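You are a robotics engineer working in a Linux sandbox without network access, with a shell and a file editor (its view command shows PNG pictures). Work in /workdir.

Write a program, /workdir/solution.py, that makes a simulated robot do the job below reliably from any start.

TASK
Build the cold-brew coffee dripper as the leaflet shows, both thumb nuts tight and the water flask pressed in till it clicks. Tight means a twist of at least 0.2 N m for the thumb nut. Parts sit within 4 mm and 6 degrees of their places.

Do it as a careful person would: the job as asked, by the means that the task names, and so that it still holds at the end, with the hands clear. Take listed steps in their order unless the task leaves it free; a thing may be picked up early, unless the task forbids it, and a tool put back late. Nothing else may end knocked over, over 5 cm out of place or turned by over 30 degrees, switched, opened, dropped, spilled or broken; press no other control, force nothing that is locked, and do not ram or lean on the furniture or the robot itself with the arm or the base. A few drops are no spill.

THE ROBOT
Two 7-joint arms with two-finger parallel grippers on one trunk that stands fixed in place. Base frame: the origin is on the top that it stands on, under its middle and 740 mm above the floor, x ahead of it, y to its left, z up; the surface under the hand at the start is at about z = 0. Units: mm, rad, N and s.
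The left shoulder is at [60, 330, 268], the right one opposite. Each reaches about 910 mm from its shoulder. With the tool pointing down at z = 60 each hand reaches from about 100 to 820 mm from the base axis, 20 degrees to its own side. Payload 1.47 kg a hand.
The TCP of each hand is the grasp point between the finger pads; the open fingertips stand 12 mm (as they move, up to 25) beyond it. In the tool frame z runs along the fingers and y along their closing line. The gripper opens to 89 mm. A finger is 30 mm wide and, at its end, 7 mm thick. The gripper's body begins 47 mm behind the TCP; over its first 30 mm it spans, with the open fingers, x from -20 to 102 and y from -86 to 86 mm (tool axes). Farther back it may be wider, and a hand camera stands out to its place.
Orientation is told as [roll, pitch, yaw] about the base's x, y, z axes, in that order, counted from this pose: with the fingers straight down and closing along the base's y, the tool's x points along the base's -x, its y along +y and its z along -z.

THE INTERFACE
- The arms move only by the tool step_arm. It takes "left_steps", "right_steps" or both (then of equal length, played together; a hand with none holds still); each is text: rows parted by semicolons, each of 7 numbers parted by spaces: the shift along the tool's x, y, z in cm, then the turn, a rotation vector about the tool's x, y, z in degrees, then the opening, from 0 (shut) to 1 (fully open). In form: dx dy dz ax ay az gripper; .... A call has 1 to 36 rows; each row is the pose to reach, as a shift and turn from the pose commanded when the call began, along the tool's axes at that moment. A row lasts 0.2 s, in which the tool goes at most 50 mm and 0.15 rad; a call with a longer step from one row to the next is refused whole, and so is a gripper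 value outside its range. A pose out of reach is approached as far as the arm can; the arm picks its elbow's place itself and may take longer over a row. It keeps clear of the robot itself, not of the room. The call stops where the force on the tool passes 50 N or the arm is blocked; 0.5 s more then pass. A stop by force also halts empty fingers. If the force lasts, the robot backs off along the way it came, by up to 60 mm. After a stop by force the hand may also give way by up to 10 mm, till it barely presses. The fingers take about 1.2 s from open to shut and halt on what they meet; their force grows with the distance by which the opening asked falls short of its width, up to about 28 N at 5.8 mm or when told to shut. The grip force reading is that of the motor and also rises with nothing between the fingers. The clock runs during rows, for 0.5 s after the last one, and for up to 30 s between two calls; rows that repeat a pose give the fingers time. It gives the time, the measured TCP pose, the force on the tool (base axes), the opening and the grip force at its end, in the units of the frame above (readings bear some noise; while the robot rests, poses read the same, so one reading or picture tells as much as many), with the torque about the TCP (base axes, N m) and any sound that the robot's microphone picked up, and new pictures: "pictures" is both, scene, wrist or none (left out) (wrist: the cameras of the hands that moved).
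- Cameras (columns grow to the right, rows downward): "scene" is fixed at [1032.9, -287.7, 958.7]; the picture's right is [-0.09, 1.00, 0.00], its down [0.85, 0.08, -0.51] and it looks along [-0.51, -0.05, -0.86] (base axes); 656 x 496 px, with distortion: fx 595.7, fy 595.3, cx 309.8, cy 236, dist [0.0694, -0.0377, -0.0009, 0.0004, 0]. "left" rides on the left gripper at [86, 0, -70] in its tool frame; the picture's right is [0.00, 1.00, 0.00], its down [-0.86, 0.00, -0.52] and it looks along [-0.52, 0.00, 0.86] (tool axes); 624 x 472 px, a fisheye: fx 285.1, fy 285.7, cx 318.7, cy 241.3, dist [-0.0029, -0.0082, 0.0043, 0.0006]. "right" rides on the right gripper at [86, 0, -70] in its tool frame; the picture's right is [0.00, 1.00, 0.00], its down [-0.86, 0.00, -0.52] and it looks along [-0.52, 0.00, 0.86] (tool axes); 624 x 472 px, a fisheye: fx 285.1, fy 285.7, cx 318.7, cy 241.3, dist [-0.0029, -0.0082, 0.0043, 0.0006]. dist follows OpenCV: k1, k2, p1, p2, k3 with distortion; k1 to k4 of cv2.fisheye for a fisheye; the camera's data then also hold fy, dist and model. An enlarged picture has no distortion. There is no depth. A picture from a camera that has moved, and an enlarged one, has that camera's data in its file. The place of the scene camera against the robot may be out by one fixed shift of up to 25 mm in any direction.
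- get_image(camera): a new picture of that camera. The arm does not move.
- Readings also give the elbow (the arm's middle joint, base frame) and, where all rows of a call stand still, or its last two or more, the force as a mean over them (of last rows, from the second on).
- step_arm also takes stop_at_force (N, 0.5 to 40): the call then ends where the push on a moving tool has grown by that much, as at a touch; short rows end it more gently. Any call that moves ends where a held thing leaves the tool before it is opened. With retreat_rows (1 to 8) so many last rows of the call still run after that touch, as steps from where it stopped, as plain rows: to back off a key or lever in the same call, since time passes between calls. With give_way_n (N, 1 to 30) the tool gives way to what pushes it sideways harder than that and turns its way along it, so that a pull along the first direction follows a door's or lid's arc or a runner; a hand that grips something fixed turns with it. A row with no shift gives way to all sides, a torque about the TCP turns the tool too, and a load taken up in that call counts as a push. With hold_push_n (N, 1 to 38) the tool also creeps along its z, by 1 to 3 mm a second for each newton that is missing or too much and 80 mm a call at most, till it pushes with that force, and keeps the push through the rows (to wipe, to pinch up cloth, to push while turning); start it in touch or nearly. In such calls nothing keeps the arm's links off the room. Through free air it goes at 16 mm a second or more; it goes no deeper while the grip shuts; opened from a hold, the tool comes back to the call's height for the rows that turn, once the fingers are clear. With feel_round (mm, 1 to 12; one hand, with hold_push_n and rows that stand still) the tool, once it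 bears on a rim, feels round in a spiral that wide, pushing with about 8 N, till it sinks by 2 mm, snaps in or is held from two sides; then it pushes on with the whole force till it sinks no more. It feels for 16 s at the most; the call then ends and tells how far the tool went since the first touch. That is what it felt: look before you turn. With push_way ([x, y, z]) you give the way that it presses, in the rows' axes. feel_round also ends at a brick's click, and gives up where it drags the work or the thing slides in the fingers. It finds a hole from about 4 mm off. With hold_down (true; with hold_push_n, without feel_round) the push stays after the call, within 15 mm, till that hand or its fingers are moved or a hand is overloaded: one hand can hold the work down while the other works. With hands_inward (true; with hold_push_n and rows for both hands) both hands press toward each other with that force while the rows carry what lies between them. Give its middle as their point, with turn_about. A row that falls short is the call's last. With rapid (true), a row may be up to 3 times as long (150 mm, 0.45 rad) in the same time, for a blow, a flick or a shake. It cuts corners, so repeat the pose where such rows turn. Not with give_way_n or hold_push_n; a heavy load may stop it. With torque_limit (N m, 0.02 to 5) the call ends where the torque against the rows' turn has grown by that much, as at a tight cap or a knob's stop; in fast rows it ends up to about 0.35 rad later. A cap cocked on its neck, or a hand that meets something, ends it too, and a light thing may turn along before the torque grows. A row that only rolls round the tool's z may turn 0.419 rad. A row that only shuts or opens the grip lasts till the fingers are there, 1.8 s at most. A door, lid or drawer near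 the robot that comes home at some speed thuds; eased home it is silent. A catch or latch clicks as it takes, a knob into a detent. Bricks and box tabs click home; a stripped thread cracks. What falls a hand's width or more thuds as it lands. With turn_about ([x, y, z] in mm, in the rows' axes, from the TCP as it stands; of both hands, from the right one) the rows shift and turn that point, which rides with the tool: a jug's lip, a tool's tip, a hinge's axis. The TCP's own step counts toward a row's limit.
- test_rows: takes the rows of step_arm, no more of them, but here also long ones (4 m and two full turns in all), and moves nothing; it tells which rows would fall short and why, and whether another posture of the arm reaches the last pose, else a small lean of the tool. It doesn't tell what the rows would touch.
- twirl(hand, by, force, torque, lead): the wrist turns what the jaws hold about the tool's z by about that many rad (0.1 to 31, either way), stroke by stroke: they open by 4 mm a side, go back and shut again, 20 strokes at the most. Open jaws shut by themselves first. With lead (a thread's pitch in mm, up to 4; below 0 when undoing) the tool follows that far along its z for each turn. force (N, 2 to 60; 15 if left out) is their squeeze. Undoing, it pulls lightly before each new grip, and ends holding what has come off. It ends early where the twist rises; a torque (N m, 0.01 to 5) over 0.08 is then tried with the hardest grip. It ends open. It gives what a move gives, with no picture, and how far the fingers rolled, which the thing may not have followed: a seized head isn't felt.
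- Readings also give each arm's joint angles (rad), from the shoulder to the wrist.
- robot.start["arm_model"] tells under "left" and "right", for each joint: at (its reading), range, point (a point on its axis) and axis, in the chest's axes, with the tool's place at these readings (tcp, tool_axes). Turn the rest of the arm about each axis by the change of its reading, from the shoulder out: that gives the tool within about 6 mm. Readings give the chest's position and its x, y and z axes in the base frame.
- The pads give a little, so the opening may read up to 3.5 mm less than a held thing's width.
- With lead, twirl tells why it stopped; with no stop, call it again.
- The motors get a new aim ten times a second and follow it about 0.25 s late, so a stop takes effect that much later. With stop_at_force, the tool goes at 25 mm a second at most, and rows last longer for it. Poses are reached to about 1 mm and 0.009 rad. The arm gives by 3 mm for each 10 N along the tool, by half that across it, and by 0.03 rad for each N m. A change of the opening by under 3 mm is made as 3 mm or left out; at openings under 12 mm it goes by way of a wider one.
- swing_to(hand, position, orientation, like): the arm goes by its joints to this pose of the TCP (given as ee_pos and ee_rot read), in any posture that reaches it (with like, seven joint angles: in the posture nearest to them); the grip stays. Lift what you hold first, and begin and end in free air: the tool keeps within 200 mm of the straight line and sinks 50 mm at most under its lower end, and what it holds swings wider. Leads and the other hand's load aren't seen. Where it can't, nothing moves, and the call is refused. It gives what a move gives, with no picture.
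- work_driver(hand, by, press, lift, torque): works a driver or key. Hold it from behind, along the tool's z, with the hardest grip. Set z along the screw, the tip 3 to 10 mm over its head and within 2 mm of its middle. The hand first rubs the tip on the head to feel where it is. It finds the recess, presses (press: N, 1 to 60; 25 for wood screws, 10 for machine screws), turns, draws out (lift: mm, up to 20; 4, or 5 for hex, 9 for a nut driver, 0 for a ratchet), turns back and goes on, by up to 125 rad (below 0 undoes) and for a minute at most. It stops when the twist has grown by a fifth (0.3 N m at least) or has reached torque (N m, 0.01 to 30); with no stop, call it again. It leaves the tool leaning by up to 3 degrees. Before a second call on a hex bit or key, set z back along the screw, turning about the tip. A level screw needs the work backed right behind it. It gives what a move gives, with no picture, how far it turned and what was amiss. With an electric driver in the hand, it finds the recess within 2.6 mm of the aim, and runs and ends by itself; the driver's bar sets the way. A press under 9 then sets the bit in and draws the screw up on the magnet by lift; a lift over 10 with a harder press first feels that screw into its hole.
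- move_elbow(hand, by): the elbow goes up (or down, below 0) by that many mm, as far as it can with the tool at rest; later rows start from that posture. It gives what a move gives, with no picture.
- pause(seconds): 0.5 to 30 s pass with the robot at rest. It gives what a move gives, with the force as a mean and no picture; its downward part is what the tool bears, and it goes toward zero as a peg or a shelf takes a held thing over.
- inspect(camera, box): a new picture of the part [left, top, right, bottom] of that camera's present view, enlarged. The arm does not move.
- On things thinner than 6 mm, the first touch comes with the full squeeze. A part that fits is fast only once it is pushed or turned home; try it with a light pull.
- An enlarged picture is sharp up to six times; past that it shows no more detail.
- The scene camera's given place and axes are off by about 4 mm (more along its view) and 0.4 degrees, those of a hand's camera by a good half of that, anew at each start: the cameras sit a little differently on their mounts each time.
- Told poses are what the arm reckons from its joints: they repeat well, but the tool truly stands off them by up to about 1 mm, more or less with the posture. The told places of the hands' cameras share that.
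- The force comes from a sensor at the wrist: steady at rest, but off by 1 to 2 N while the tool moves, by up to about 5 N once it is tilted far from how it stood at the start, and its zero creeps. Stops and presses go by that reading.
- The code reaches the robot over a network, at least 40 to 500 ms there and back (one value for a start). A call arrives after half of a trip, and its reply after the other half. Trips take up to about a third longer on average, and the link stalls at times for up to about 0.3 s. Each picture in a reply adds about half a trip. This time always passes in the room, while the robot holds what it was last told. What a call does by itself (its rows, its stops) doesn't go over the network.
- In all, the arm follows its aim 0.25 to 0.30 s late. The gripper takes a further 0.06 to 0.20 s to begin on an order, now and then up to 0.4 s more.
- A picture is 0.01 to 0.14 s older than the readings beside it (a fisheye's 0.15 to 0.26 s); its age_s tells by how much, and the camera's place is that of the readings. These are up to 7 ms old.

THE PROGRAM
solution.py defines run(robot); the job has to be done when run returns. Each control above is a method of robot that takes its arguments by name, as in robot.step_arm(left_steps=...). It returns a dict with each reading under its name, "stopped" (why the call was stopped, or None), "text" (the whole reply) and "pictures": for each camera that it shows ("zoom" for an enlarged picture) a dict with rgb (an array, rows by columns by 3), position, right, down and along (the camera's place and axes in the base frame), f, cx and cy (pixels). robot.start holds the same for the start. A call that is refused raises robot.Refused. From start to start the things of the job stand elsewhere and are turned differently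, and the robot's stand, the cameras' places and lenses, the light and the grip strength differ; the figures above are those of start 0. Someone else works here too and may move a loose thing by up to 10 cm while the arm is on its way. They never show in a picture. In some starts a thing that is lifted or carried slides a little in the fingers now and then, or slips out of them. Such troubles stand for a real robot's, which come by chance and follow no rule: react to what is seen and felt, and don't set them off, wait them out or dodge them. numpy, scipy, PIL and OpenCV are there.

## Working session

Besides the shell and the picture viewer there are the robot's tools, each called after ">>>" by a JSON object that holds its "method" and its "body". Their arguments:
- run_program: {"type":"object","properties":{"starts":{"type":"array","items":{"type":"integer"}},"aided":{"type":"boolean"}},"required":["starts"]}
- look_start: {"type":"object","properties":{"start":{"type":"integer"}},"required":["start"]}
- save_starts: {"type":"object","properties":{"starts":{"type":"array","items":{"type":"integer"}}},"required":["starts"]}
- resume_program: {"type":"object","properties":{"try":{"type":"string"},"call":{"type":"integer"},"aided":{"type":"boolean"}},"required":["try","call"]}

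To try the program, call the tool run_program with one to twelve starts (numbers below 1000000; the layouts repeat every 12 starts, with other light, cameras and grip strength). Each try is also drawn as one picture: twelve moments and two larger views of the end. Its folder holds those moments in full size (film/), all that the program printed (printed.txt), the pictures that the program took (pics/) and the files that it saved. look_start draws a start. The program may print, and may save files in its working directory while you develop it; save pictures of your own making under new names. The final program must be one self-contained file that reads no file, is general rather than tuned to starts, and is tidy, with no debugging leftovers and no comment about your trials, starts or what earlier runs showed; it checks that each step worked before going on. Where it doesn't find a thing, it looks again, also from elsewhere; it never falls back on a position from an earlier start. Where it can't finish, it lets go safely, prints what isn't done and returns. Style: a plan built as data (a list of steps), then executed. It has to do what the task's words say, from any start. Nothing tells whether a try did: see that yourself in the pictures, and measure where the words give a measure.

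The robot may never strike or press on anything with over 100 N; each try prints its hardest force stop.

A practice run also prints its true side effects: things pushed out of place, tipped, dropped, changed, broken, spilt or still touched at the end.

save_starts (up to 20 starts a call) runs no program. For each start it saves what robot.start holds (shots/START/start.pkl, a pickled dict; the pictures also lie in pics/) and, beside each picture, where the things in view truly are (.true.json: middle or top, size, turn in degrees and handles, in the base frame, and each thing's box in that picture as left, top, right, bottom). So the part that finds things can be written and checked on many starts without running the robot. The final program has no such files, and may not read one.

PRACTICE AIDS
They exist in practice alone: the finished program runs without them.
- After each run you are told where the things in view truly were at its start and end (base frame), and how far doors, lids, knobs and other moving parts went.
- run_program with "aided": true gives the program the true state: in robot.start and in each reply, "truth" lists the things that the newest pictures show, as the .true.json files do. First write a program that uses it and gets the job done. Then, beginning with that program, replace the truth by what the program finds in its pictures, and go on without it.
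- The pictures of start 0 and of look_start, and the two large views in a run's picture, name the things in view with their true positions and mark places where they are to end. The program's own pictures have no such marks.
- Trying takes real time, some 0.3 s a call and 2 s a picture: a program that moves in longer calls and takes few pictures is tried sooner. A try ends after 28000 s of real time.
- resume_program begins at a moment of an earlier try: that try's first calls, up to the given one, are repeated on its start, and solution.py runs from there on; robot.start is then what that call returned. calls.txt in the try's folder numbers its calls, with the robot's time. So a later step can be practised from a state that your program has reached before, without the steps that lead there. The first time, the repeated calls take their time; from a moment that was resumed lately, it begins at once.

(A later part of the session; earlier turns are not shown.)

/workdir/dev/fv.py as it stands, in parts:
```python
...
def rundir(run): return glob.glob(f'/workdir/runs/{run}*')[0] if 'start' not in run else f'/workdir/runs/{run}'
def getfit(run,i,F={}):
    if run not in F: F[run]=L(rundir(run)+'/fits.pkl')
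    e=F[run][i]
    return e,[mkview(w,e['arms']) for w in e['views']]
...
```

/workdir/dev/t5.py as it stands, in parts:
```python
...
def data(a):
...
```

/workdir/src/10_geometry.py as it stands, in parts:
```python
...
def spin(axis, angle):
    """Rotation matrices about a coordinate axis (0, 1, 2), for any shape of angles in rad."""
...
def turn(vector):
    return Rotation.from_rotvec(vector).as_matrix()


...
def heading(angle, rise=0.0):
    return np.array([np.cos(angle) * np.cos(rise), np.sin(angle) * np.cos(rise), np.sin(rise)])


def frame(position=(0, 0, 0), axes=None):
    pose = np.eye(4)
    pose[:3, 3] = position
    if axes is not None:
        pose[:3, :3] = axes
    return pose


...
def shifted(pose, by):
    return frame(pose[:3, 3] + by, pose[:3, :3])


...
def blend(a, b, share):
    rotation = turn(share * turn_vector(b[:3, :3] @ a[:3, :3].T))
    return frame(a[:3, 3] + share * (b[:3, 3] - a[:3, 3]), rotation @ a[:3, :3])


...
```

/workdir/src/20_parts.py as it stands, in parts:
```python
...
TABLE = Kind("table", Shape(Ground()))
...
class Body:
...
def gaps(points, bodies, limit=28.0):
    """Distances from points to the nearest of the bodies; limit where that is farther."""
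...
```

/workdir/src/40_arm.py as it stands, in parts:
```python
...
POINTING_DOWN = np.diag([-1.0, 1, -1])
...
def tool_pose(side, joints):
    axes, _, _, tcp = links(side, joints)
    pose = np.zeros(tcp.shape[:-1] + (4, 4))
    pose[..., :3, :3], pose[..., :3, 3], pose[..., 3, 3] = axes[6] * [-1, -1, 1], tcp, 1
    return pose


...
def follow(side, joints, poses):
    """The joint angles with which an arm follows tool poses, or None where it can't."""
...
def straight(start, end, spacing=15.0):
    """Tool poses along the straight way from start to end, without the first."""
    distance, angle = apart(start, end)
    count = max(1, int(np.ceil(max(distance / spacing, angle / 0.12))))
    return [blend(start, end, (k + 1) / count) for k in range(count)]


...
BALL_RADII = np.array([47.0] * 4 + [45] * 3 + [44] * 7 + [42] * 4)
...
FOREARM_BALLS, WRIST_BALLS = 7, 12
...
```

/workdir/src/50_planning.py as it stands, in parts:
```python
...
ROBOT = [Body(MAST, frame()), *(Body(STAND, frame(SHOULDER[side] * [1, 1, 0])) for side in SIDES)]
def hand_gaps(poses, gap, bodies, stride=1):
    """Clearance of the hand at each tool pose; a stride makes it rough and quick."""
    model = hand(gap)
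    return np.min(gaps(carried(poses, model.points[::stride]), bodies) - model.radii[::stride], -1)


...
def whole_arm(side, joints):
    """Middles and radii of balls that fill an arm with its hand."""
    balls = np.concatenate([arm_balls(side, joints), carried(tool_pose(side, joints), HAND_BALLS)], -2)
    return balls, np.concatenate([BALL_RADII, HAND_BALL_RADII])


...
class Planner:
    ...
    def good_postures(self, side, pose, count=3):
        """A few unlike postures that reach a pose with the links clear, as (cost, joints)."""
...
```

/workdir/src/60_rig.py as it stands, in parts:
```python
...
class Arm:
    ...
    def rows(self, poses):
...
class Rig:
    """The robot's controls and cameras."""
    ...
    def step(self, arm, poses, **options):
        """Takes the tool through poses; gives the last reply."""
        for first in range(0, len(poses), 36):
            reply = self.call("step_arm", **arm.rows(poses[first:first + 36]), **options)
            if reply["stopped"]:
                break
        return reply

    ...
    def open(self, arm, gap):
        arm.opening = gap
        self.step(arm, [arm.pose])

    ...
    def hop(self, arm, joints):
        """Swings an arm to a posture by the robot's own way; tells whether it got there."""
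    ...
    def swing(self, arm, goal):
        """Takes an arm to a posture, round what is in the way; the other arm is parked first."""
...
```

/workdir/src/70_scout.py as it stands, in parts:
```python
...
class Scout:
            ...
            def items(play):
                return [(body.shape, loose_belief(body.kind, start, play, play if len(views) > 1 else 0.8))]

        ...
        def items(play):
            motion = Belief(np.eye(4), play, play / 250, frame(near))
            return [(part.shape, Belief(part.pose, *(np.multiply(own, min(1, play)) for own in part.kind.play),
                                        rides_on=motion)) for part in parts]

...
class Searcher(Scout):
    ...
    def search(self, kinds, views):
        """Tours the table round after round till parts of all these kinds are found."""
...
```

```bash
cd /workdir; cat runs/022_start41/printed.txt; ./lg 022_start41 'fit\|cal' 220 | sed -n '/===== set in the carafe/,$p' | head -120
```

```text
set in the carafe: the right hand was held up
set in the carafe: the right hand was held up
set in the carafe: the right hand was held up
set in the carafe: the right hand was held up
set in the carafe: the right arm finds no way
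set in the carafe: the right arm finds no way
set in the carafe: the right hand was held up
set in the carafe: the right arm finds no way
Not done: set in the carafe; set in the wide shelf; set in the grounds glass; set in the sieve; set in the narrow shelf; set in the first nut; tighten the first nut; set in the second nut; tighten the second nut; make sure that the first nut is still tight; set in the valve; set in the flask; press the flask in; set in the lid
===== set in the carafe
   [267] t577 step_arm r {1} -> [457.0, -270.1, 154.0] F[-2.3, 1.1, -1.5] g74.1  
   [268] t583 swing_to r {} -> [484.4, -258.9, 216.0] F[-2.0, 1.0, -1.3] g74.1  
   [269] t586 swing_to r {} -> [336.3, -568.0, 406.7] F[-1.7, 0.6, -1.0] g74.1  
   [270] t588 swing_to r {} -> [57.5, -680.6, 315.6] F[-0.2, 0.6, -0.4] g74.1  
   [271] t590 swing_to r {} -> [176.3, -403.4, 86.9] F[2.9, 0.0, 0.2] g74.1  
   [274] t594 step_arm r {4, 'saf': 6} -> [176.9, -392.8, 75.0] F[2.9, 0.2, 0.4] g74.1  
   [275] t596 step_arm r {2, 'saf': 6} -> [178.6, -389.6, 73.0] F[2.8, 0.0, 0.4] g74.1  
SETBACK the right hand was held up 
===== set in the carafe
   [276] t597 step_arm r {2, 'saf': 20} -> [173.8, -405.2, 86.1] F[3.0, 0.0, 0.0] g74.1  
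   [277] t604 step_arm r {1} -> [173.8, -404.9, 85.9] F[2.9, 0.0, 0.1] g62.7  
   [278] t605 swing_to r {} -> [157.5, -416.7, 71.0] F[3.6, -0.2, 0.3] g62.7  
   [281] t609 step_arm r {4, 'saf': 6} -> [163.0, -405.6, 65.6] F[3.5, -0.3, 0.6] g62.7  
   [282] t610 step_arm r {3, 'saf': 6} -> [163.3, -405.1, 65.3] F[3.8, -0.2, 0.4] g62.7  
SETBACK the right hand was held up 
===== set in the carafe
   [283] t611 step_arm r {1, 'saf': 20} -> [161.1, -409.7, 74.5] F[3.6, -0.2, 0.4] g62.7  
   [284] t620 step_arm r {1, 'saf': 20} -> [158.5, -414.7, 82.7] F[3.6, -0.1, 0.7] g62.7  
   [285] t622 step_arm r {1} -> [158.4, -414.7, 82.6] F[3.6, -0.2, 0.8] g84.0  
   [286] t626 swing_to r {} -> [139.6, -455.9, 103.8] F[3.6, 0.3, 0.2] g84.0  
   [287] t628 swing_to r {} -> [-143.7, -504.3, 168.7] F[11.2, 6.9, -6.3] g83.6  
   [288] t631 swing_to r {} -> [190.6, -385.2, 193.8] F[1.5, 0.1, -0.4] g84.0  
   [289] t632 swing_to r {} -> [190.2, -385.5, 93.6] F[1.4, 0.2, -0.2] g84.0  
   [292] t636 step_arm r {3, 'saf': 6} -> [188.6, -375.3, 76.0] F[1.4, -0.1, -0.2] g84.0  
   [293] t637 step_arm r {1, 'saf': 6} -> [188.6, -375.5, 76.2] F[1.6, -0.1, -0.1] g84.0  
SETBACK the right hand was held up 
===== set in the carafe
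   [294] t640 step_arm r {5, 'saf': 20} -> [191.5, -387.0, 124.9] F[1.2, 0.1, -0.3] g84.0  
   [295] t650 step_arm r {1} -> [191.5, -387.0, 124.7] F[1.3, 0.1, -0.3] g74.1  
   [296] t657 swing_to r {} -> [208.1, -441.1, 368.6] F[1.5, -0.1, -0.2] g74.1  
   [297] t661 swing_to r {} -> [55.5, -581.0, 248.5] F[1.6, 0.3, -0.1] g74.1  
   [298] t663 swing_to r {} -> [170.9, -408.1, 86.9] F[2.7, 0.1, 0.3] g74.1  
   [301] t667 step_arm r {4, 'saf': 6} -> [172.8, -400.4, 78.9] F[3.1, -0.2, 0.1] g74.1  
   [302] t668 step_arm r {3, 'saf': 6} -> [172.8, -400.5, 79.0] F[2.9, -0.3, 0.1] g74.1  
SETBACK the right hand was held up 
===== set in the carafe
   [303] t669 step_arm r {1, 'saf': 20} -> [171.2, -404.8, 88.5] F[3.1, 0.0, 0.3] g74.1  
RELAY
   [304] t690 step_arm r {1, 'saf': 20} -> [170.4, -408.8, 97.8] F[2.9, 0.1, 0.1] g74.1  
   [305] t691 step_arm r {1} -> [170.4, -408.8, 97.7] F[3.0, 0.2, 0.0] g84.0  
NOWAY ([-0.17, -0.86, -1.36,  2.88, -0.28,  1.31,  1.45]) ([ 0.56, -1.08, -1.04,  2.94, -0.63,  1.38, -0.67])
SETBACK the right arm finds no way 
===== set in the carafe
RELAY
REFUSED Refused: it found no way there; nothing moved [-0.17 -0.86 -1.36  2.88 -0.28  1.31  1.45] [-0.23  0.57 -2.23  2.27 -0.49  1.46  1.13]
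NOWAY ([-0.17, -0.86, -1.36,  2.88, -0.28,  1.31,  1.45]) ([ 1.57,  1.08, -2.16,  2.95,  0.88,  1.66, -2.29])
SETBACK the right arm finds no way 
===== set in the carafe
RELAY
   [306] t753 swing_to r {} -> [170.4, -409.1, 247.5] F[3.2, -0.2, 0.3] g84.0  
   [307] t756 swing_to r {} -> [453.8, -534.6, 380.7] F[3.3, -0.2, 0.8] g84.0  
   [308] t758 swing_to r {} -> [206.0, -355.3, 221.7] F[0.7, -0.4, -0.3] g84.0  
   [311] t767 step_arm r {15, 'saf': 6} -> [198.1, -343.0, 77.4] F[0.7, 0.0, -0.2] g84.0  
   [314] t771 step_arm r {9, 'saf': 6} -> [196.5, -340.4, 57.8] F[0.2, -0.2, -0.2] g84.0  
   [315] t772 step_arm r {4, 'saf': 6} -> [196.6, -340.4, 57.9] F[0.3, -0.2, -0.1] g84.0  
SETBACK the right hand was held up 
===== set in the carafe
   [316] t782 step_arm r {20, 'saf': 20} -> [209.0, -358.9, 256.6] F[0.8, 0.2, -0.4] g84.0  
RELAY
   [317] t804 step_arm r {1, 'saf': 20} -> [208.8, -358.8, 266.6] F[1.1, -0.1, -0.3] g84.0  
   [318] t806 swing_to r {} -> [322.6, -450.6, 248.7] F[3.0, 0.0, 0.5] g84.0  
REFUSED Refused: it found no way there; nothing moved [ 0.77 -1.19 -0.98  2.4   2.58 -0.98  2.48] [ 0.76 -0.85 -0.99  2.9   2.59 -0.8   2.54]
REFUSED Refused: it found no way there; nothing moved [ 0.77 -1.19 -0.98  2.4   2.58 -0.98  2.48] [ 0.76 -0.85 -0.99  2.9   2.59 -0.8   2.54]
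   [319] t808 swing_to r {} -> [272.9, -380.5, 185.4] F[2.2, -0.3, 0.5] g84.0  
REFUSED Refused: it found no way there; nothing moved [ 0.78 -1.22 -0.98  2.65  2.57 -0.97  2.53] [ 0.76 -0.85 -0.99  2.9   2.59 -0.8   2.54]
   [320] t809 swing_to r {} -> [263.2, -391.9, 233.1] F[2.8, -0.3, 0.0] g84.0  
REFUSED Refused: it found no way there; nothing moved [ 0.72 -1.19 -0.89  2.54  2.71 -1.08  2.45] [ 0.76 -0.85 -0.99  2.9   2.59 -0.8   2.54]
NOWAY ([ 0.72, -1.19, -0.89,  2.54,  2.71, -1.08,  2.45]) ([ 0.76, -0.85, -0.99,  2.9 ,  2.59, -0.8 ,  2.54])
SETBACK the right arm finds no way 
   [321] t812 swing_to r {} -> [324.9, -657.3, 619.0] F[2.1, 0.6, 0.4] g84.0  
   [322] t815 swing_to r {} -> [129.6, -599.9, 400.3] F[0.5, 0.0, -0.3] g84.0  
```

```bash
cd /workdir; sed -n 270,277p runs/022_start41/calls.txt | cut -c1-400; cat dev/fv.py; cat dev/v.py; cat build.sh; cat dev/sub.py
```

```text
270 588.1 s swing_to
271 589.9 s swing_to
272 591.1 s pause
273 591.4 s inspect
274 594.5 s step_arm
275 595.5 s step_arm
276 597.2 s step_arm
277 603.8 s step_arm
"""fv.py run cols idx... : overlay logged fits"""
from sv import *
BYNAME={k.name:k for k in globals().values() if isinstance(k,Kind)}
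def mkview(w,arms=None):
    pic=dict(rgb=cv2.imdecode(w['png'],1),f=w['f'][0],fy=w['f'][1],cx=w['c'][0],cy=w['c'][1],model=w['model'],dist=w['dist'])
    blinds=[(b.shape,b.pose,3.0) for b in ROBOT]
    for s,(pose,q,gap) in (w.get('arms') or arms).items():
        blinds.append((hand(gap).shape,pose,1.2) if np.linalg.norm(pose[:3,3]-w['camera'][:3,3])<130 else (Shape(Balls(*whole_arm(s,q))),np.eye(4),15.))
    v=View(pic,w['camera'],blinds,w['grey']); v.cam=w.get('cam'); return v
def rundir(run): return glob.glob(f'/workdir/runs/{run}*')[0] if 'start' not in run else f'/workdir/runs/{run}'
def getfit(run,i,F={}):
    if run not in F: F[run]=L(rundir(run)+'/fits.pkl')
    e=F[run][i]
    return e,[mkview(w,e['arms']) for w in e['views']]
def overlay(v,items,spacing=2.5):
    im=np.clip(v.rgb*1.3,0,255).astype('u1')
    for k,(s,p) in enumerate(items):
        pts,_=visible_edges(s,p,v,[(a,b,.5) for j,(a,b) in enumerate(items) if j!=k],spacing)
        for u in v.project(to_world(p,pts)): cv2.circle(im,tuple(int(round(a*16)) for a in u),14,[(255,0,0),(0,255,0),(0,255,255),(255,0,255)][k%4],-1,cv2.LINE_AA,4)
    return im
if __name__=='__main__':
    ims=[]; run=sys.argv[1]
    for i in sys.argv[3:]:
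        if ':' in i: run,i=i.split(':')
        e,vs=getfit(run,int(i))
        for v in vs[:2]:
            im=overlay(v,[(BYNAME[n].shape,p) for n,p,*_ in e['items']])
            cv2.putText(im,f"{i} {e['tag']} "+' '.join('%.2f'%a for a in e['ag']),(4,20),0,.7,(255,255,0),2,cv2.LINE_AA); ims.append(im)
    tile(ims,int(sys.argv[2]),size=min(624,1800//int(sys.argv[2])))
import sys,glob,pickle
from PIL import Image, ImageDraw
exec(''.join(open(f).read() for f in sorted(glob.glob('/workdir/src/*.py'))))
np.set_printoptions(precision=3,suppress=True,linewidth=160)
def L(f): return pickle.load(open(f,'rb'))
def told(p): return frame(p['position'],Rotation.from_matrix(np.array([p['right'],p['down'],p['along']]).T).as_matrix())
def draw(view,bodies,spacing=1.5,scale=1,gain=1.3,others=()):
    im=np.clip(view.rgb*gain,0,255).astype('u1')
    if scale!=1: im=cv2.resize(im,None,fx=scale,fy=scale,interpolation=cv2.INTER_CUBIC)
    for k,(s,p) in enumerate(bodies):
        pts,_=visible_edges(s,p,view,others,spacing)
        for u in (view.project(to_world(p,pts))+.5)*scale-.5:
            cv2.circle(im,tuple(int(round(a*16)) for a in u),10,[(255,0,0),(0,255,0),(0,255,255),(255,0,255)][k%4],-1,cv2.LINE_AA,4)
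    return im
def tile(ims,cols,out='/workdir/pics/m.png',size=None):
    if size: ims=[cv2.resize(i,(size,int(size*i.shape[0]/i.shape[1])),interpolation=cv2.INTER_AREA) for i in ims]
    h=max(i.shape[0] for i in ims);w=max(i.shape[1] for i in ims)
    W=np.zeros((h*((len(ims)+cols-1)//cols),w*min(cols,len(ims)),3),'u1')
    for k,i in enumerate(ims): W[k//cols*h:k//cols*h+i.shape[0],k%cols*w:k%cols*w+i.shape[1]]=i
    Image.fromarray(W).save(out)
#!/bin/sh
# build.sh [extra files appended]
cd /workdir; cat src/*.py "$@" > solution.py; python3 -c "import ast;ast.parse(open('solution.py').read())" && wc -l solution.py
def sub(f,a,b,n=1):
    f='/workdir/'+f; s=open(f).read(); assert a in s,(f,a); open(f,'w').write(s.replace(a,b,n))
```

View /workdir/runs/022_start41/film.png

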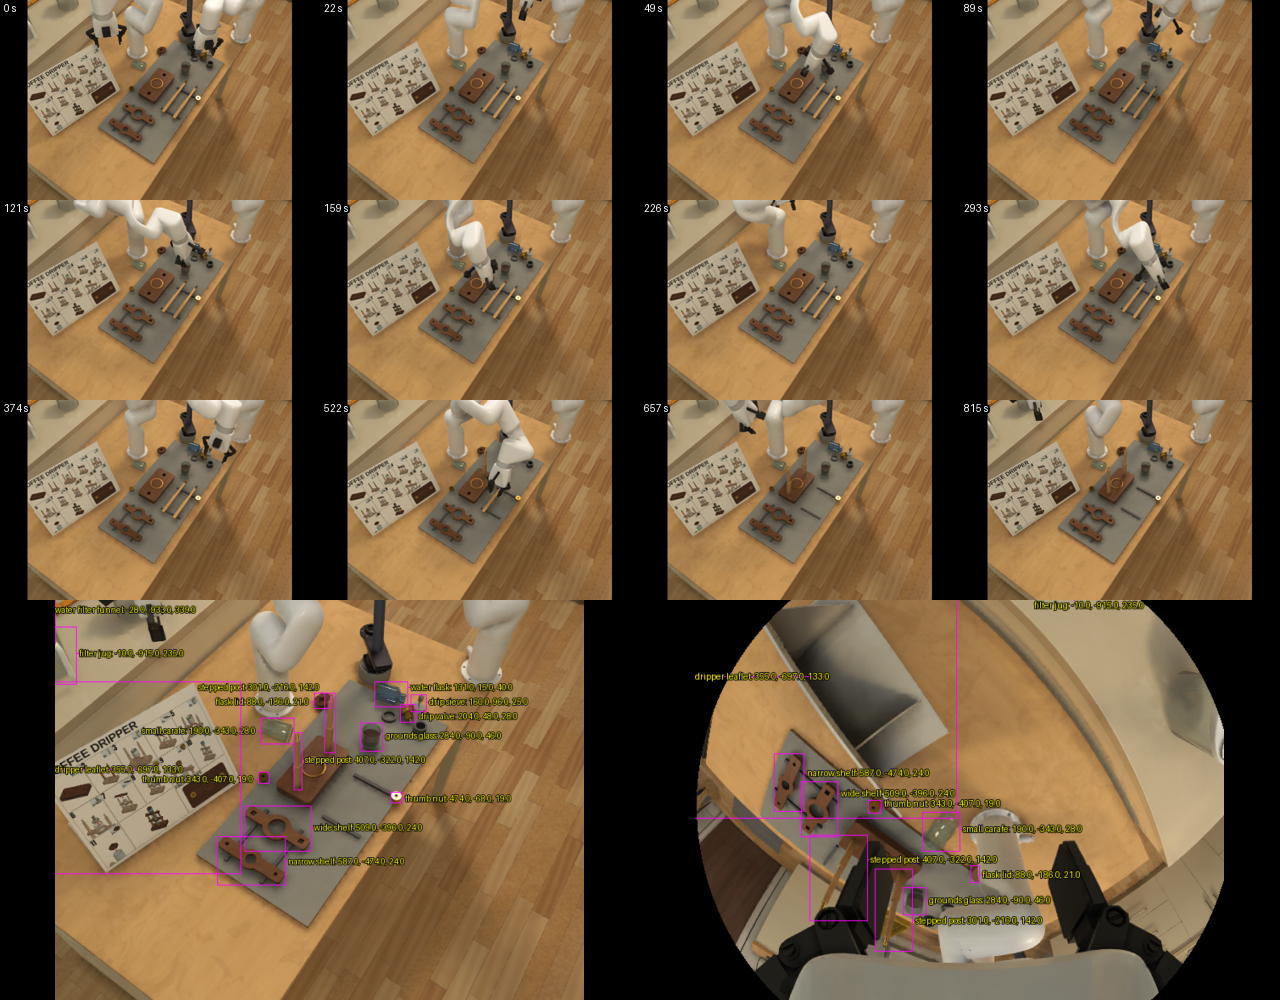

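```bash
cd /workdir/dev; cat > t24.py <<'E'
"""stuck postures of the approach glides"""
from fv import *
import re
out=[]
for run in ['022_start41','022_start50','022_start32','021_start42']:
    F=L(rundir(run)+'/fits.pkl'); lines=open(rundir(run)+'/log.txt').read().split('\n'); last=None
    for i,l in enumerate(lines):
        m=re.match(r'\s+fit#(\d+)',l)
        if m: last=int(m[1])
        if 'held up' in l:
            p=np.array(eval(re.search(r'-> (\[.*?\])',lines[i-1])[1])); side='left' if 'left hand' in l else 'right'
            pose,q,gap=F[last]['arms'][side]
            f=follow(side,q,straight(pose,frame(p,pose[:3,:3]),5))
            touch='force' in lines[i-1]
            if f is None or touch: print(run,'x',touch); continue
            qq=f[-1]; balls,radii=whole_arm(side,qq); count=len(BALL_RADII)
            g1=gaps(balls[FOREARM_BALLS:],ROBOT,200)-radii[FOREARM_BALLS:]
            d=np.linalg.norm(balls[FOREARM_BALLS:,None]-balls[:FOREARM_BALLS],axis=-1)-radii[FOREARM_BALLS:,None]-radii[:FOREARM_BALLS]
            print(run,last,p,'went',round(np.linalg.norm(p-pose[:3,3])),qq.round(2),'base',g1.min().round(),g1.argmin()+7,'upper',d[3:].min().round(),np.unravel_index(d[3:].argmin(),d[3:].shape),'hand',hand_gaps(tool_pose(side,qq),gap,ROBOT).round())
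            out.append((run,side,pose,q,gap,p))
pickle.dump(out,open('stuck.pkl','wb'))
E
python3 t24.py
```

```text
022_start41 x True
022_start41 x True
022_start41 x True
022_start41 x True
022_start41 x True
022_start50 x True
022_start50 x True
022_start50 x True
022_start50 x True
022_start50 x True
022_start50 x True
022_start50 x True
022_start32 x True
022_start32 x True
022_start32 x True
022_start32 x True
021_start42 x True
```

```bash
cd /workdir/dev; sed -i "s/touch='force' in lines\[i-1\]/touch='stopped in' in lines[i-1]/" t24.py; python3 t24.py
```

```text
022_start41 39 [ 178.6 -389.6   73. ] went 20 [-0.11 -0.81 -1.45  2.95 -0.31  1.19 -1.71] base 15.0 21 upper 92.0 (np.int64(0), np.int64(4)) hand 15.0
022_start41 40 [ 163.3 -405.1   65.3] went 14 [ 0.12 -0.65 -1.86  2.8  -0.1   1.23 -2.06] base 18.0 21 upper 109.0 (np.int64(0), np.int64(4)) hand 21.0
022_start41 41 [ 188.6 -375.5   76.2] went 20 [ 1.47  1.13 -2.05  2.98  0.93  1.66 -2.42] base 19.0 21 upper 88.0 (np.int64(0), np.int64(3)) hand 15.0
022_start41 42 [ 172.8 -400.5   79. ] went 11 [-0.13 -0.83 -1.43  2.91 -0.32  1.24  1.44] base 19.0 20 upper 96.0 (np.int64(0), np.int64(4)) hand 19.0
022_start41 44 [ 196.6 -340.4   57.9] went 20 [ 0.93 -0.36 -0.98  2.85  2.79 -0.59  2.48] base 13.0 21 upper 103.0 (np.int64(0), np.int64(4)) hand 15.0
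022_start50 134 [ 159.1 -245.3   78.9] went 9 [ 0.71 -0.45  0.35  2.94 -0.06  1.19  1.55] base 28.0 20 upper 68.0 (np.int64(0), np.int64(2)) hand 23.0
022_start50 136 [ 159.6 -250.4   71.8] went 9 [ 0.93 -0.36  0.36  2.96 -0.24  1.18  1.83] base 20.0 20 upper 65.0 (np.int64(0), np.int64(2)) hand 20.0
022_start50 138 [ 157.6 -255.    60.7] went 28 [ 1.04 -0.14  0.19  2.87 -0.31  1.21  1.7 ] base 29.0 20 upper 85.0 (np.int64(0), np.int64(3)) hand 24.0
022_start50 140 [ 151.4 -238.1   81.8] went 0 [ 2.27 -0.27 -0.8   2.86 -0.54  1.4   2.29] base 22.0 20 upper 102.0 (np.int64(0), np.int64(4)) hand 19.0
022_start50 141 [ 148.4 -239.2   90.1] went 28 [ 1.98 -0.67 -0.69  2.97 -0.62  1.44  2.48] base 13.0 20 upper 85.0 (np.int64(0), np.int64(3)) hand 14.0
022_start50 143 [ 150.9 -237.2   81.8] went 0 [ 2.13 -0.24 -0.65  2.86 -0.5   1.37 -0.88] base 22.0 21 upper 102.0 (np.int64(0), np.int64(4)) hand 19.0
022_start50 145 [ 165.4 -250.3   76.8] went 9 [ 1.09 -0.42 -0.11  2.94 -0.26  1.2  -1.45] base 29.0 21 upper 80.0 (np.int64(0), np.int64(3)) hand 24.0
022_start32 39 [ 185.2 -292.4   50.1] went 30 [-0.01 -0.18 -0.29  2.92  0.33  1.11 -0.1 ] base 46.0 20 upper 87.0 (np.int64(0), np.int64(3)) hand 24.0
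022_start32 41 [ 192.7 -308.2   63.9] went 9 [-0.28 -0.17 -0.22  2.89  0.38  1.2  -0.08] base 43.0 20 upper 90.0 (np.int64(0), np.int64(3)) hand 24.0
022_start32 43 [ 173.8 -263.2   70.1] went 7 [ 1.96 -0.72 -0.94  2.99 -0.81  1.46  0.3 ] base 29.0 21 upper 85.0 (np.int64(0), np.int64(3)) hand 23.0
022_start32 x True
021_start42 136 [ 162.  -274.7   63.7] went 24 [-0.26  0.06 -0.26  2.86 -2.66 -0.72  1.26] base 7.0 21 upper 61.0 (np.int64(9), np.int64(0)) hand 14.0
```

```bash
cd /workdir; cat > dev/probe1.py <<'E'
def run(robot):
    bodies=[Body(TABLE,frame())]
    rig=Rig(robot,bodies); arm=rig.arms['right']
    q=np.array([-0.17,-0.86,-1.36,2.88,-0.28,1.31,1.45])
    goal=tool_pose('right',q)
    rig.hop(arm,arm.rest)
    up=follow('right',q,straight(goal,shifted(goal,[20,-40,120])))[-1]
    print(rig.hop(arm,up), arm.pose[:3,3])
    print(rig.hop(arm,q), arm.pose[:3,3], arm.joints)
    for way in (10,40):
        r=robot.test_rows(**arm.rows([shifted(arm.pose,arm.pose[:3,2]*k*way/8) for k in range(1,9)]))
        print(r['text']); print({k:v for k,v in r.items() if k not in ('text','pictures')})
    r=rig.step(arm,[shifted(arm.pose,arm.pose[:3,2]*k*5) for k in range(1,9)],stop_at_force=6)
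    print(r['text'])
E
./build.sh dev/log.py dev/probe1.py
```

```text
2548 solution.py
```

>>> {"method": "run_program", "body": {"starts": [41], "aided": true}}

```text
start 41: the program crashed; ended at 6 s after 2 calls; force stops 1, the hardest at 92 N; side effects: coffee tower leaflet is still touched; picture: runs/023_start41/film.png
truly, at the start (base frame, mm): stepped post middle [438.0, -184.0, 27.0], turned 48.0 degrees; stepped post middle [484.0, -138.0, 27.0], turned 48.0 degrees; small carafe middle [190.0, -343.0, 28.0], turned -36.0 degrees; wide shelf middle [509.0, -396.0, 24.0], turned -135.0 degrees; grounds glass middle [284.0, -90.0, 46.0], turned 23.0 degrees; drip sieve middle [160.0, 96.0, 25.0], turned -120.0 degrees; narrow shelf middle [587.0, -474.0, 24.0], turned -135.0 degrees; drip valve middle [204.0, 48.0, 28.0], turned 110.0 degrees; flask lid middle [88.0, -186.0, 21.0], turned -43.0 degrees; thumb nut middle [474.0, -68.0, 19.0], turned 70.0 degrees; thumb nut middle [343.0, -407.0, 19.0], turned -152.0 degrees; water flask middle [134.0, 13.0, 40.0], turned 144.0 degrees; dripper parts board middle [396.0, -226.0, 20.0], turned 135.0 degrees; dripper plinth middle [354.0, -269.0, 30.0], turned 135.0 degrees; dripper leaflet middle [355.0, -697.0, 133.0], turned 121.0 degrees
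truly, at the end (base frame, mm): stepped post middle [438.0, -184.0, 27.0], turned 48.0 degrees; stepped post middle [484.0, -138.0, 27.0], turned 48.0 degrees; small carafe middle [190.0, -343.0, 28.0], turned -36.0 degrees; wide shelf middle [509.0, -396.0, 24.0], turned -135.0 degrees; grounds glass middle [284.0, -90.0, 46.0], turned 23.0 degrees; drip sieve middle [160.0, 96.0, 25.0], turned -120.0 degrees; narrow shelf middle [587.0, -474.0, 24.0], turned -135.0 degrees; drip valve middle [204.0, 48.0, 28.0], turned 110.0 degrees; flask lid middle [88.0, -186.0, 21.0], turned -43.0 degrees; thumb nut middle [474.0, -68.0, 19.0], turned 70.0 degrees; thumb nut middle [343.0, -407.0, 19.0], turned -152.0 degrees; water flask middle [134.0, 13.0, 40.0], turned 144.0 degrees; dripper leaflet middle [346.0, -688.0, 133.0], turned 115.0 degrees; dripper parts board middle [396.0, -226.0, 20.0], turned 135.0 degrees; dripper plinth middle [354.0, -269.0, 30.0], turned 135.0 degrees
Traceback (most recent call last):
  File "solution.py", line 2542, in run
    print(rig.hop(arm,up), arm.pose[:3,3])
          ~~~~~~~^^^^^^^^
  File "solution.py", line 1626, in hop
    raise Setback(f"the {arm.side} arm was stopped ({reply['stopped']})")
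<run_path>.Setback: the right arm was stopped (stopped (right hand): the force on the tool passed its limit at 92 N (the readings are from after the stop); the commanded pose is now the measured one)
```

```bash
cd /workdir/dev; python3 - <<'E'
from fv import *
e,_=getfit('022_start41',39)
open('probe_world.py','w').write('WORLD='+repr([(n,p.round(4).tolist()) for n,p in e['bodies'] if n!='post'])+'\n')
print([(n,p[:3,3].round()) for n,p in e['bodies']])
E
cd ..; cat > dev/probe1.py <<'E'
def run(robot):
    names={k.name:k for k in globals().values() if isinstance(k,Kind)}
    bodies=[Body(names[n],np.array(p)) for n,p in WORLD]
    rig=Rig(robot,bodies); arm=rig.arms['right']
    q=np.array([-0.17,-0.86,-1.36,2.88,-0.28,1.31,1.45])
    goal=tool_pose('right',q)
    up=follow('right',q,straight(goal,shifted(goal,[10,-10,60])))[-1]
    rig.swing(arm,up); print(arm.pose[:3,3], arm.joints)
    for way in (10,70):
        r=robot.test_rows(**arm.rows([shifted(arm.pose,np.array([-1,.3,0])*k*way/8) for k in range(1,9)]))
        print(r['text']); print({k:v for k,v in r.items() if k not in ('text','pictures')})
    r=rig.step(arm,[shifted(arm.pose,np.array([-1,.3,0])*k*70/8) for k in range(1,9)],stop_at_force=6)
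    print(r['text'])
E
./build.sh dev/log.py dev/probe_world.py dev/probe1.py
```

```text
[('table', array([ 397., -226.,    0.])), ('parts board', array([ 397., -226.,    0.])), ('leaflet', array([ 351., -698.,    3.])), ('plinth', array([ 354., -268.,   11.])), ('rails and holders', array([ 397., -226.,    0.])), ('narrow shelf', array([ 588., -473.,   20.])), ('wide shelf', array([ 510., -395.,   20.])), ('post', array([ 301., -215.,   19.])), ('post', array([ 407., -321.,   19.])), ('flask', array([158.,  49.,  40.])), ('lid', array([  91., -183.,    7.])), ('grounds glass', array([285., -90.,  12.])), ('carafe', array([ 214., -311.,   29.])), ('valve', array([225.,  50.,  19.])), ('thumb nut', array([473., -67.,  12.])), ('thumb nut', array([ 344., -406.,   12.])), ('sieve', array([163.,  93.,   6.]))]
2548 solution.py
```

>>> {"method": "run_program", "body": {"starts": [41], "aided": true}}

```text
start 41: the program ran to its end; ended at 10 s after 6 calls; force stops 0; side effects: none; picture: runs/024_start41/film.png
truly, at the start (base frame, mm): stepped post middle [438.0, -184.0, 27.0], turned 48.0 degrees; stepped post middle [484.0, -138.0, 27.0], turned 48.0 degrees; small carafe middle [190.0, -343.0, 28.0], turned -36.0 degrees; wide shelf middle [509.0, -396.0, 24.0], turned -135.0 degrees; grounds glass middle [284.0, -90.0, 46.0], turned 23.0 degrees; drip sieve middle [160.0, 96.0, 25.0], turned -120.0 degrees; narrow shelf middle [587.0, -474.0, 24.0], turned -135.0 degrees; drip valve middle [204.0, 48.0, 28.0], turned 110.0 degrees; flask lid middle [88.0, -186.0, 21.0], turned -43.0 degrees; thumb nut middle [474.0, -68.0, 19.0], turned 70.0 degrees; thumb nut middle [343.0, -407.0, 19.0], turned -152.0 degrees; water flask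 middle [134.0, 13.0, 40.0], turned 144.0 degrees; dripper parts board middle [396.0, -226.0, 20.0], turned 135.0 degrees; dripper plinth middle [354.0, -269.0, 30.0], turned 135.0 degrees; dripper leaflet middle [355.0, -697.0, 133.0], turned 121.0 degrees
truly, at the end (base frame, mm): stepped post middle [438.0, -184.0, 27.0], turned 48.0 degrees; stepped post middle [484.0, -138.0, 27.0], turned 48.0 degrees; small carafe middle [190.0, -343.0, 28.0], turned -36.0 degrees; wide shelf middle [509.0, -396.0, 24.0], turned -135.0 degrees; grounds glass middle [284.0, -90.0, 46.0], turned 23.0 degrees; drip sieve middle [160.0, 96.0, 25.0], turned -120.0 degrees; narrow shelf middle [587.0, -474.0, 24.0], turned -135.0 degrees; drip valve middle [204.0, 48.0, 28.0], turned 110.0 degrees; flask lid middle [88.0, -186.0, 21.0], turned -43.0 degrees; thumb nut middle [474.0, -68.0, 19.0], turned 70.0 degrees; thumb nut middle [343.0, -407.0, 19.0], turned -152.0 degrees; water flask middle [134.0, 13.0, 40.0], turned 144.0 degrees; dripper plinth middle [354.0, -269.0, 30.0], turned 135.0 degrees; dripper parts board middle [396.0, -226.0, 20.0], turned 135.0 degrees; dripper leaflet middle [355.0, -697.0, 133.0], turned 121.0 degrees
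 -135.0, 'tilt': 0, 'foot_top_z': [19.0, 29.0]}, {'name': 'grounds glass', 'centre': [284.0, -90.0, 46.0], 'size': [55.0, 55.0, 70.0], 'yaw': 23.0, 'tilt': 0, 'foot_top_z': [11.0, 81.0]}, {'name': 'drip sieve', 'centre': [160.0, 96.0, 25.0], 'size': [46.0, 46.0, 40.0], 'yaw': -120.0, 'tilt': 16, 'foot_top_z': [-2.0, 52.0]}, {'name': 'narrow shelf', 'centre': [587.0, -474.0, 24.0], 'size': [190.0, 54.0, 10.0], 'yaw': -135.0, 'tilt': 0, 'foot_top_z': [19.0, 29.0]}, {'name': 'drip valve', 'centre': [204.0, 48.0, 28.0], 'size': [42.0, 42.0, 46.0], 'yaw': 110.0, 'tilt': 67, 'foot_top_z': [-8.0, 64.0]}, {'name': 'flask lid', 'centre': [88.0, -186.0, 21.0], 'size': [58.0, 58.0, 30.0], 'yaw': -43.0, 'tilt': 16, 'foot_top_z': [-2.0, 44.0]}, {'name': 'thumb nut', 'centre': [474.0, -68.0, 19.0], 'size': [27.0, 27.0, 16.0], 'yaw': 70.0, 'tilt': 0, 'foot_top_z': [11.0, 27.0]}, {'name': 'thumb nut', 'centre': [343.0, -407.0, 19.0], 'size': [27.0, 27.0, 16.0], 'yaw': -152.0, 'tilt': 0, 'foot_top_z': [11.0, 27.0]}, {'name': 'water flask', 'centre': [134.0, 13.0, 40.0], 'size': [58.0, 58.0, 85.0], 'yaw': 144.0, 'tilt': 90, 'foot_top_z': [11.0, 69.0]}, {'name': 'dripper plinth', 'centre': [354.0, -269.0, 30.0], 'size': [210.0, 110.0, 38.0], 'yaw': 135.0, 'tilt': 0, 'foot_top_z': [11.0, 49.0]}, {'name': 'dripper parts board', 'centre': [396.0, -226.0, 20.0], 'size': [740.0, 340.0, 39.0], 'yaw': 135.0, 'tilt': 0, 'foot_top_z': [0.0, 39.0]}, {'name': 'dripper leaflet', 'centre': [355.0, -697.0, 133.0], 'size': [420.0, 193.0, 265.0], 'yaw': 121.0, 'tilt': 0, 'foot_top_z': [0.0, 265.0]}]}
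time: 9.7
left_ee_pos: [309.9, 409.5, 450.1]
left_ee_rot: [-0.002, -0.004, 1.572]
left_contact_force: [0.1, 0.0, 0.0]
left_torque: [0.0, 0.02, 0.0]
left_finger_gap: 88.9
left_gripper_force: 0.1
left_joint angles: [-0.204, -0.62, -0.056, 1.939, -0.037, 1.819, -1.829]
left_elbow: [-65.0, 307.1, 536.9]
right_ee_pos: [157.3, -412.2, 157.0]
right_ee_rot: [0.501, -0.733, 0.602]
right_contact_force: [2.8, 0.2, 0.5]
right_torque: [-0.05, 0.26, 0.31]
right_finger_gap: 88.9
right_gripper_force: 0.2
right_joint angles: [-0.344, -0.974, -1.112, 2.824, -0.171, 1.548, 1.497]
right_elbow: [-172.0, -297.0, 451.9]
right hand out of reach, approached as far as the arm can: row 4 (row 4: the arm would meet the robot's body; short by 11.0 mm and 0.0 rad)
right joints allow a turn about the tool's z of: [1.571, 0.0]
chest position: [-0.0, -0.1, 268.0]
chest axes: [[1.0, 0.0, 0.0], [0.0, 1.0, 0.0], [0.0, 0.0, 1.0]]
```

```bash
cd /workdir; cut -c1-500 runs/024_start41/printed.txt | head -40
```

```text
[ 181.6 -420.   157.1] [-0.22 -0.93 -1.13  2.8  -0.13  1.47  1.52]
every row is in reach
{'stopped': None, 'every row is in reach': '', 'truth': [{'name': 'stepped post', 'centre': [438.0, -184.0, 27.0], 'size': [16.0, 16.0, 246.0], 'yaw': 48.0, 'tilt': 90, 'foot_top_z': [19.0, 35.0]}, {'name': 'stepped post', 'centre': [484.0, -138.0, 27.0], 'size': [16.0, 16.0, 246.0], 'yaw': 48.0, 'tilt': 90, 'foot_top_z': [19.0, 35.0]}, {'name': 'small carafe', 'centre': [190.0, -343.0, 28.0], 'size': [58.0, 58.0, 79.0], 'yaw': -36.0, 'tilt': 92, 'foot_top_z': [-2.0, 58.0]}, {'name': 'wide shelf
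right hand would fall short: row 4, 5, 6, 7, 8 (row 4: the arm would meet the robot's body; short by 11.0 mm and 0.0 rad; no clear posture reaches the last pose from here)
{'stopped': None, 'right hand would fall short': "row 4, 5, 6, 7, 8 (row 4: the arm would meet the robot's body; short by 11.0 mm and 0.0 rad; no clear posture reaches the last pose from here)", 'truth': [{'name': 'stepped post', 'centre': [438.0, -184.0, 27.0], 'size': [16.0, 16.0, 246.0], 'yaw': 48.0, 'tilt': 90, 'foot_top_z': [19.0, 35.0]}, {'name': 'stepped post', 'centre': [484.0, -138.0, 27.0], 'size': [16.0, 16.0, 246.0], 'yaw': 48.0, 'tilt': 90, 'foot_top_z': [19.0, 35.0]}, {'name': 'sma
time: 9.7
left_ee_pos: [309.9, 409.5, 450.1]
left_ee_rot: [-0.002, -0.004, 1.572]
left_contact_force: [0.1, 0.0, 0.0]
left_torque: [0.0, 0.02, 0.0]
left_finger_gap: 88.9
left_gripper_force: 0.1
left_joint angles: [-0.204, -0.62, -0.056, 1.939, -0.037, 1.819, -1.829]
left_elbow: [-65.0, 307.1, 536.9]
right_ee_pos: [157.3, -412.2, 157.0]
right_ee_rot: [0.501, -0.733, 0.602]
right_contact_force: [2.8, 0.2, 0.5]
right_torque: [-0.05, 0.26, 0.31]
right_finger_gap: 88.9
right_gripper_force: 0.2
right_joint angles: [-0.344, -0.974, -1.112, 2.824, -0.171, 1.548, 1.497]
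right_elbow: [-172.0, -297.0, 451.9]
right hand out of reach, approached as far as the arm can: row 4 (row 4: the arm would meet the robot's body; short by 11.0 mm and 0.0 rad)
right joints allow a turn about the tool's z of: [1.571, 0.0]
chest position: [-0.0, -0.1, 268.0]
chest axes: [[1.0, 0.0, 0.0], [0.0, 1.0, 0.0], [0.0, 0.0, 1.0]]
```

```bash
cd /workdir; cat > dev/probe1.py <<'E'
def run(robot):
    import re
    names={k.name:k for k in globals().values() if isinstance(k,Kind)}
    bodies=[Body(names[n],np.array(p)) for n,p in WORLD]
    rig=Rig(robot,bodies); arm=rig.arms['right']; rnd=np.random.default_rng(1); data=[]
    for k,(centre,bearing,gap) in enumerate([((60,-330),-40,89),((60,-330),50,89),((60,-330),10,40),((0,0),-20,89),((0,0),-30,40),((60,-330),50,60)]):
        c=np.array([*centre,0.]); rig.open(arm,gap)
        start=frame(c+280*heading(np.radians(bearing))+Z*230,spin(2,np.radians(bearing+90+40*(k%2)))@POINTING_DOWN)
        rig.swing(arm,rig.planner.good_postures('right',start)[0][1])
        for _ in range(70):
            b=np.radians(bearing+rnd.uniform(-35,35)); lean=rnd.uniform(0,1.1); way=rnd.uniform(0,6.28)
            axes=turn(lean*heading(way))@spin(2,rnd.uniform(-1.5,1.5))@arm.pose[:3,:3]
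            p0=frame(c+290*heading(b)+Z*rnd.uniform(25,170),axes)
            poses=[blend(arm.pose,p0,s) for s in (.25,.5,.75,1)]+[shifted(p0,-heading(b)*7.5*i) for i in range(1,33)]
            try: r=robot.test_rows(**arm.rows(poses))
            except robot.Refused as e: print(e); continue
            data.append(dict(gap=arm.gap,q=arm.joints,start=arm.pose,poses=poses,text=r['text']))
    pickle.dump(data,open('probe.pkl','wb'))
E
./build.sh dev/log.py dev/probe_world.py dev/probe1.py
```

```text
2553 solution.py
```

>>> {"method": "run_program", "body": {"starts": [41], "aided": true}}

```text
start 41: the program ran to its end; ended at 133 s after 433 calls; force stops 0; side effects: none; picture: runs/025_start41/film.png
truly, at the start (base frame, mm): stepped post middle [438.0, -184.0, 27.0], turned 48.0 degrees; stepped post middle [484.0, -138.0, 27.0], turned 48.0 degrees; small carafe middle [190.0, -343.0, 28.0], turned -36.0 degrees; wide shelf middle [509.0, -396.0, 24.0], turned -135.0 degrees; grounds glass middle [284.0, -90.0, 46.0], turned 23.0 degrees; drip sieve middle [160.0, 96.0, 25.0], turned -120.0 degrees; narrow shelf middle [587.0, -474.0, 24.0], turned -135.0 degrees; drip valve middle [204.0, 48.0, 28.0], turned 110.0 degrees; flask lid middle [88.0, -186.0, 21.0], turned -43.0 degrees; thumb nut middle [474.0, -68.0, 19.0], turned 70.0 degrees; thumb nut middle [343.0, -407.0, 19.0], turned -152.0 degrees; water flask middle [134.0, 13.0, 40.0], turned 144.0 degrees; dripper parts board middle [396.0, -226.0, 20.0], turned 135.0 degrees; dripper plinth middle [354.0, -269.0, 30.0], turned 135.0 degrees; dripper leaflet middle [355.0, -697.0, 133.0], turned 121.0 degrees
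truly, at the end (base frame, mm): stepped post middle [438.0, -184.0, 27.0], turned 48.0 degrees; stepped post middle [484.0, -138.0, 27.0], turned 48.0 degrees; small carafe middle [190.0, -343.0, 28.0], turned -36.0 degrees; wide shelf middle [509.0, -396.0, 24.0], turned -135.0 degrees; grounds glass middle [284.0, -90.0, 46.0], turned 23.0 degrees; drip sieve middle [160.0, 96.0, 25.0], turned -120.0 degrees; narrow shelf middle [587.0, -474.0, 24.0], turned -135.0 degrees; drip valve middle [204.0, 48.0, 28.0], turned 110.0 degrees; flask lid middle [88.0, -186.0, 21.0], turned -43.0 degrees; thumb nut middle [474.0, -68.0, 19.0], turned 70.0 degrees; thumb nut middle [343.0, -407.0, 19.0], turned -152.0 degrees; water flask middle [134.0, 13.0, 40.0], turned 144.0 degrees; dripper plinth middle [354.0, -269.0, 30.0], turned 135.0 degrees; dripper parts board middle [396.0, -226.0, 20.0], turned 135.0 degrees
```

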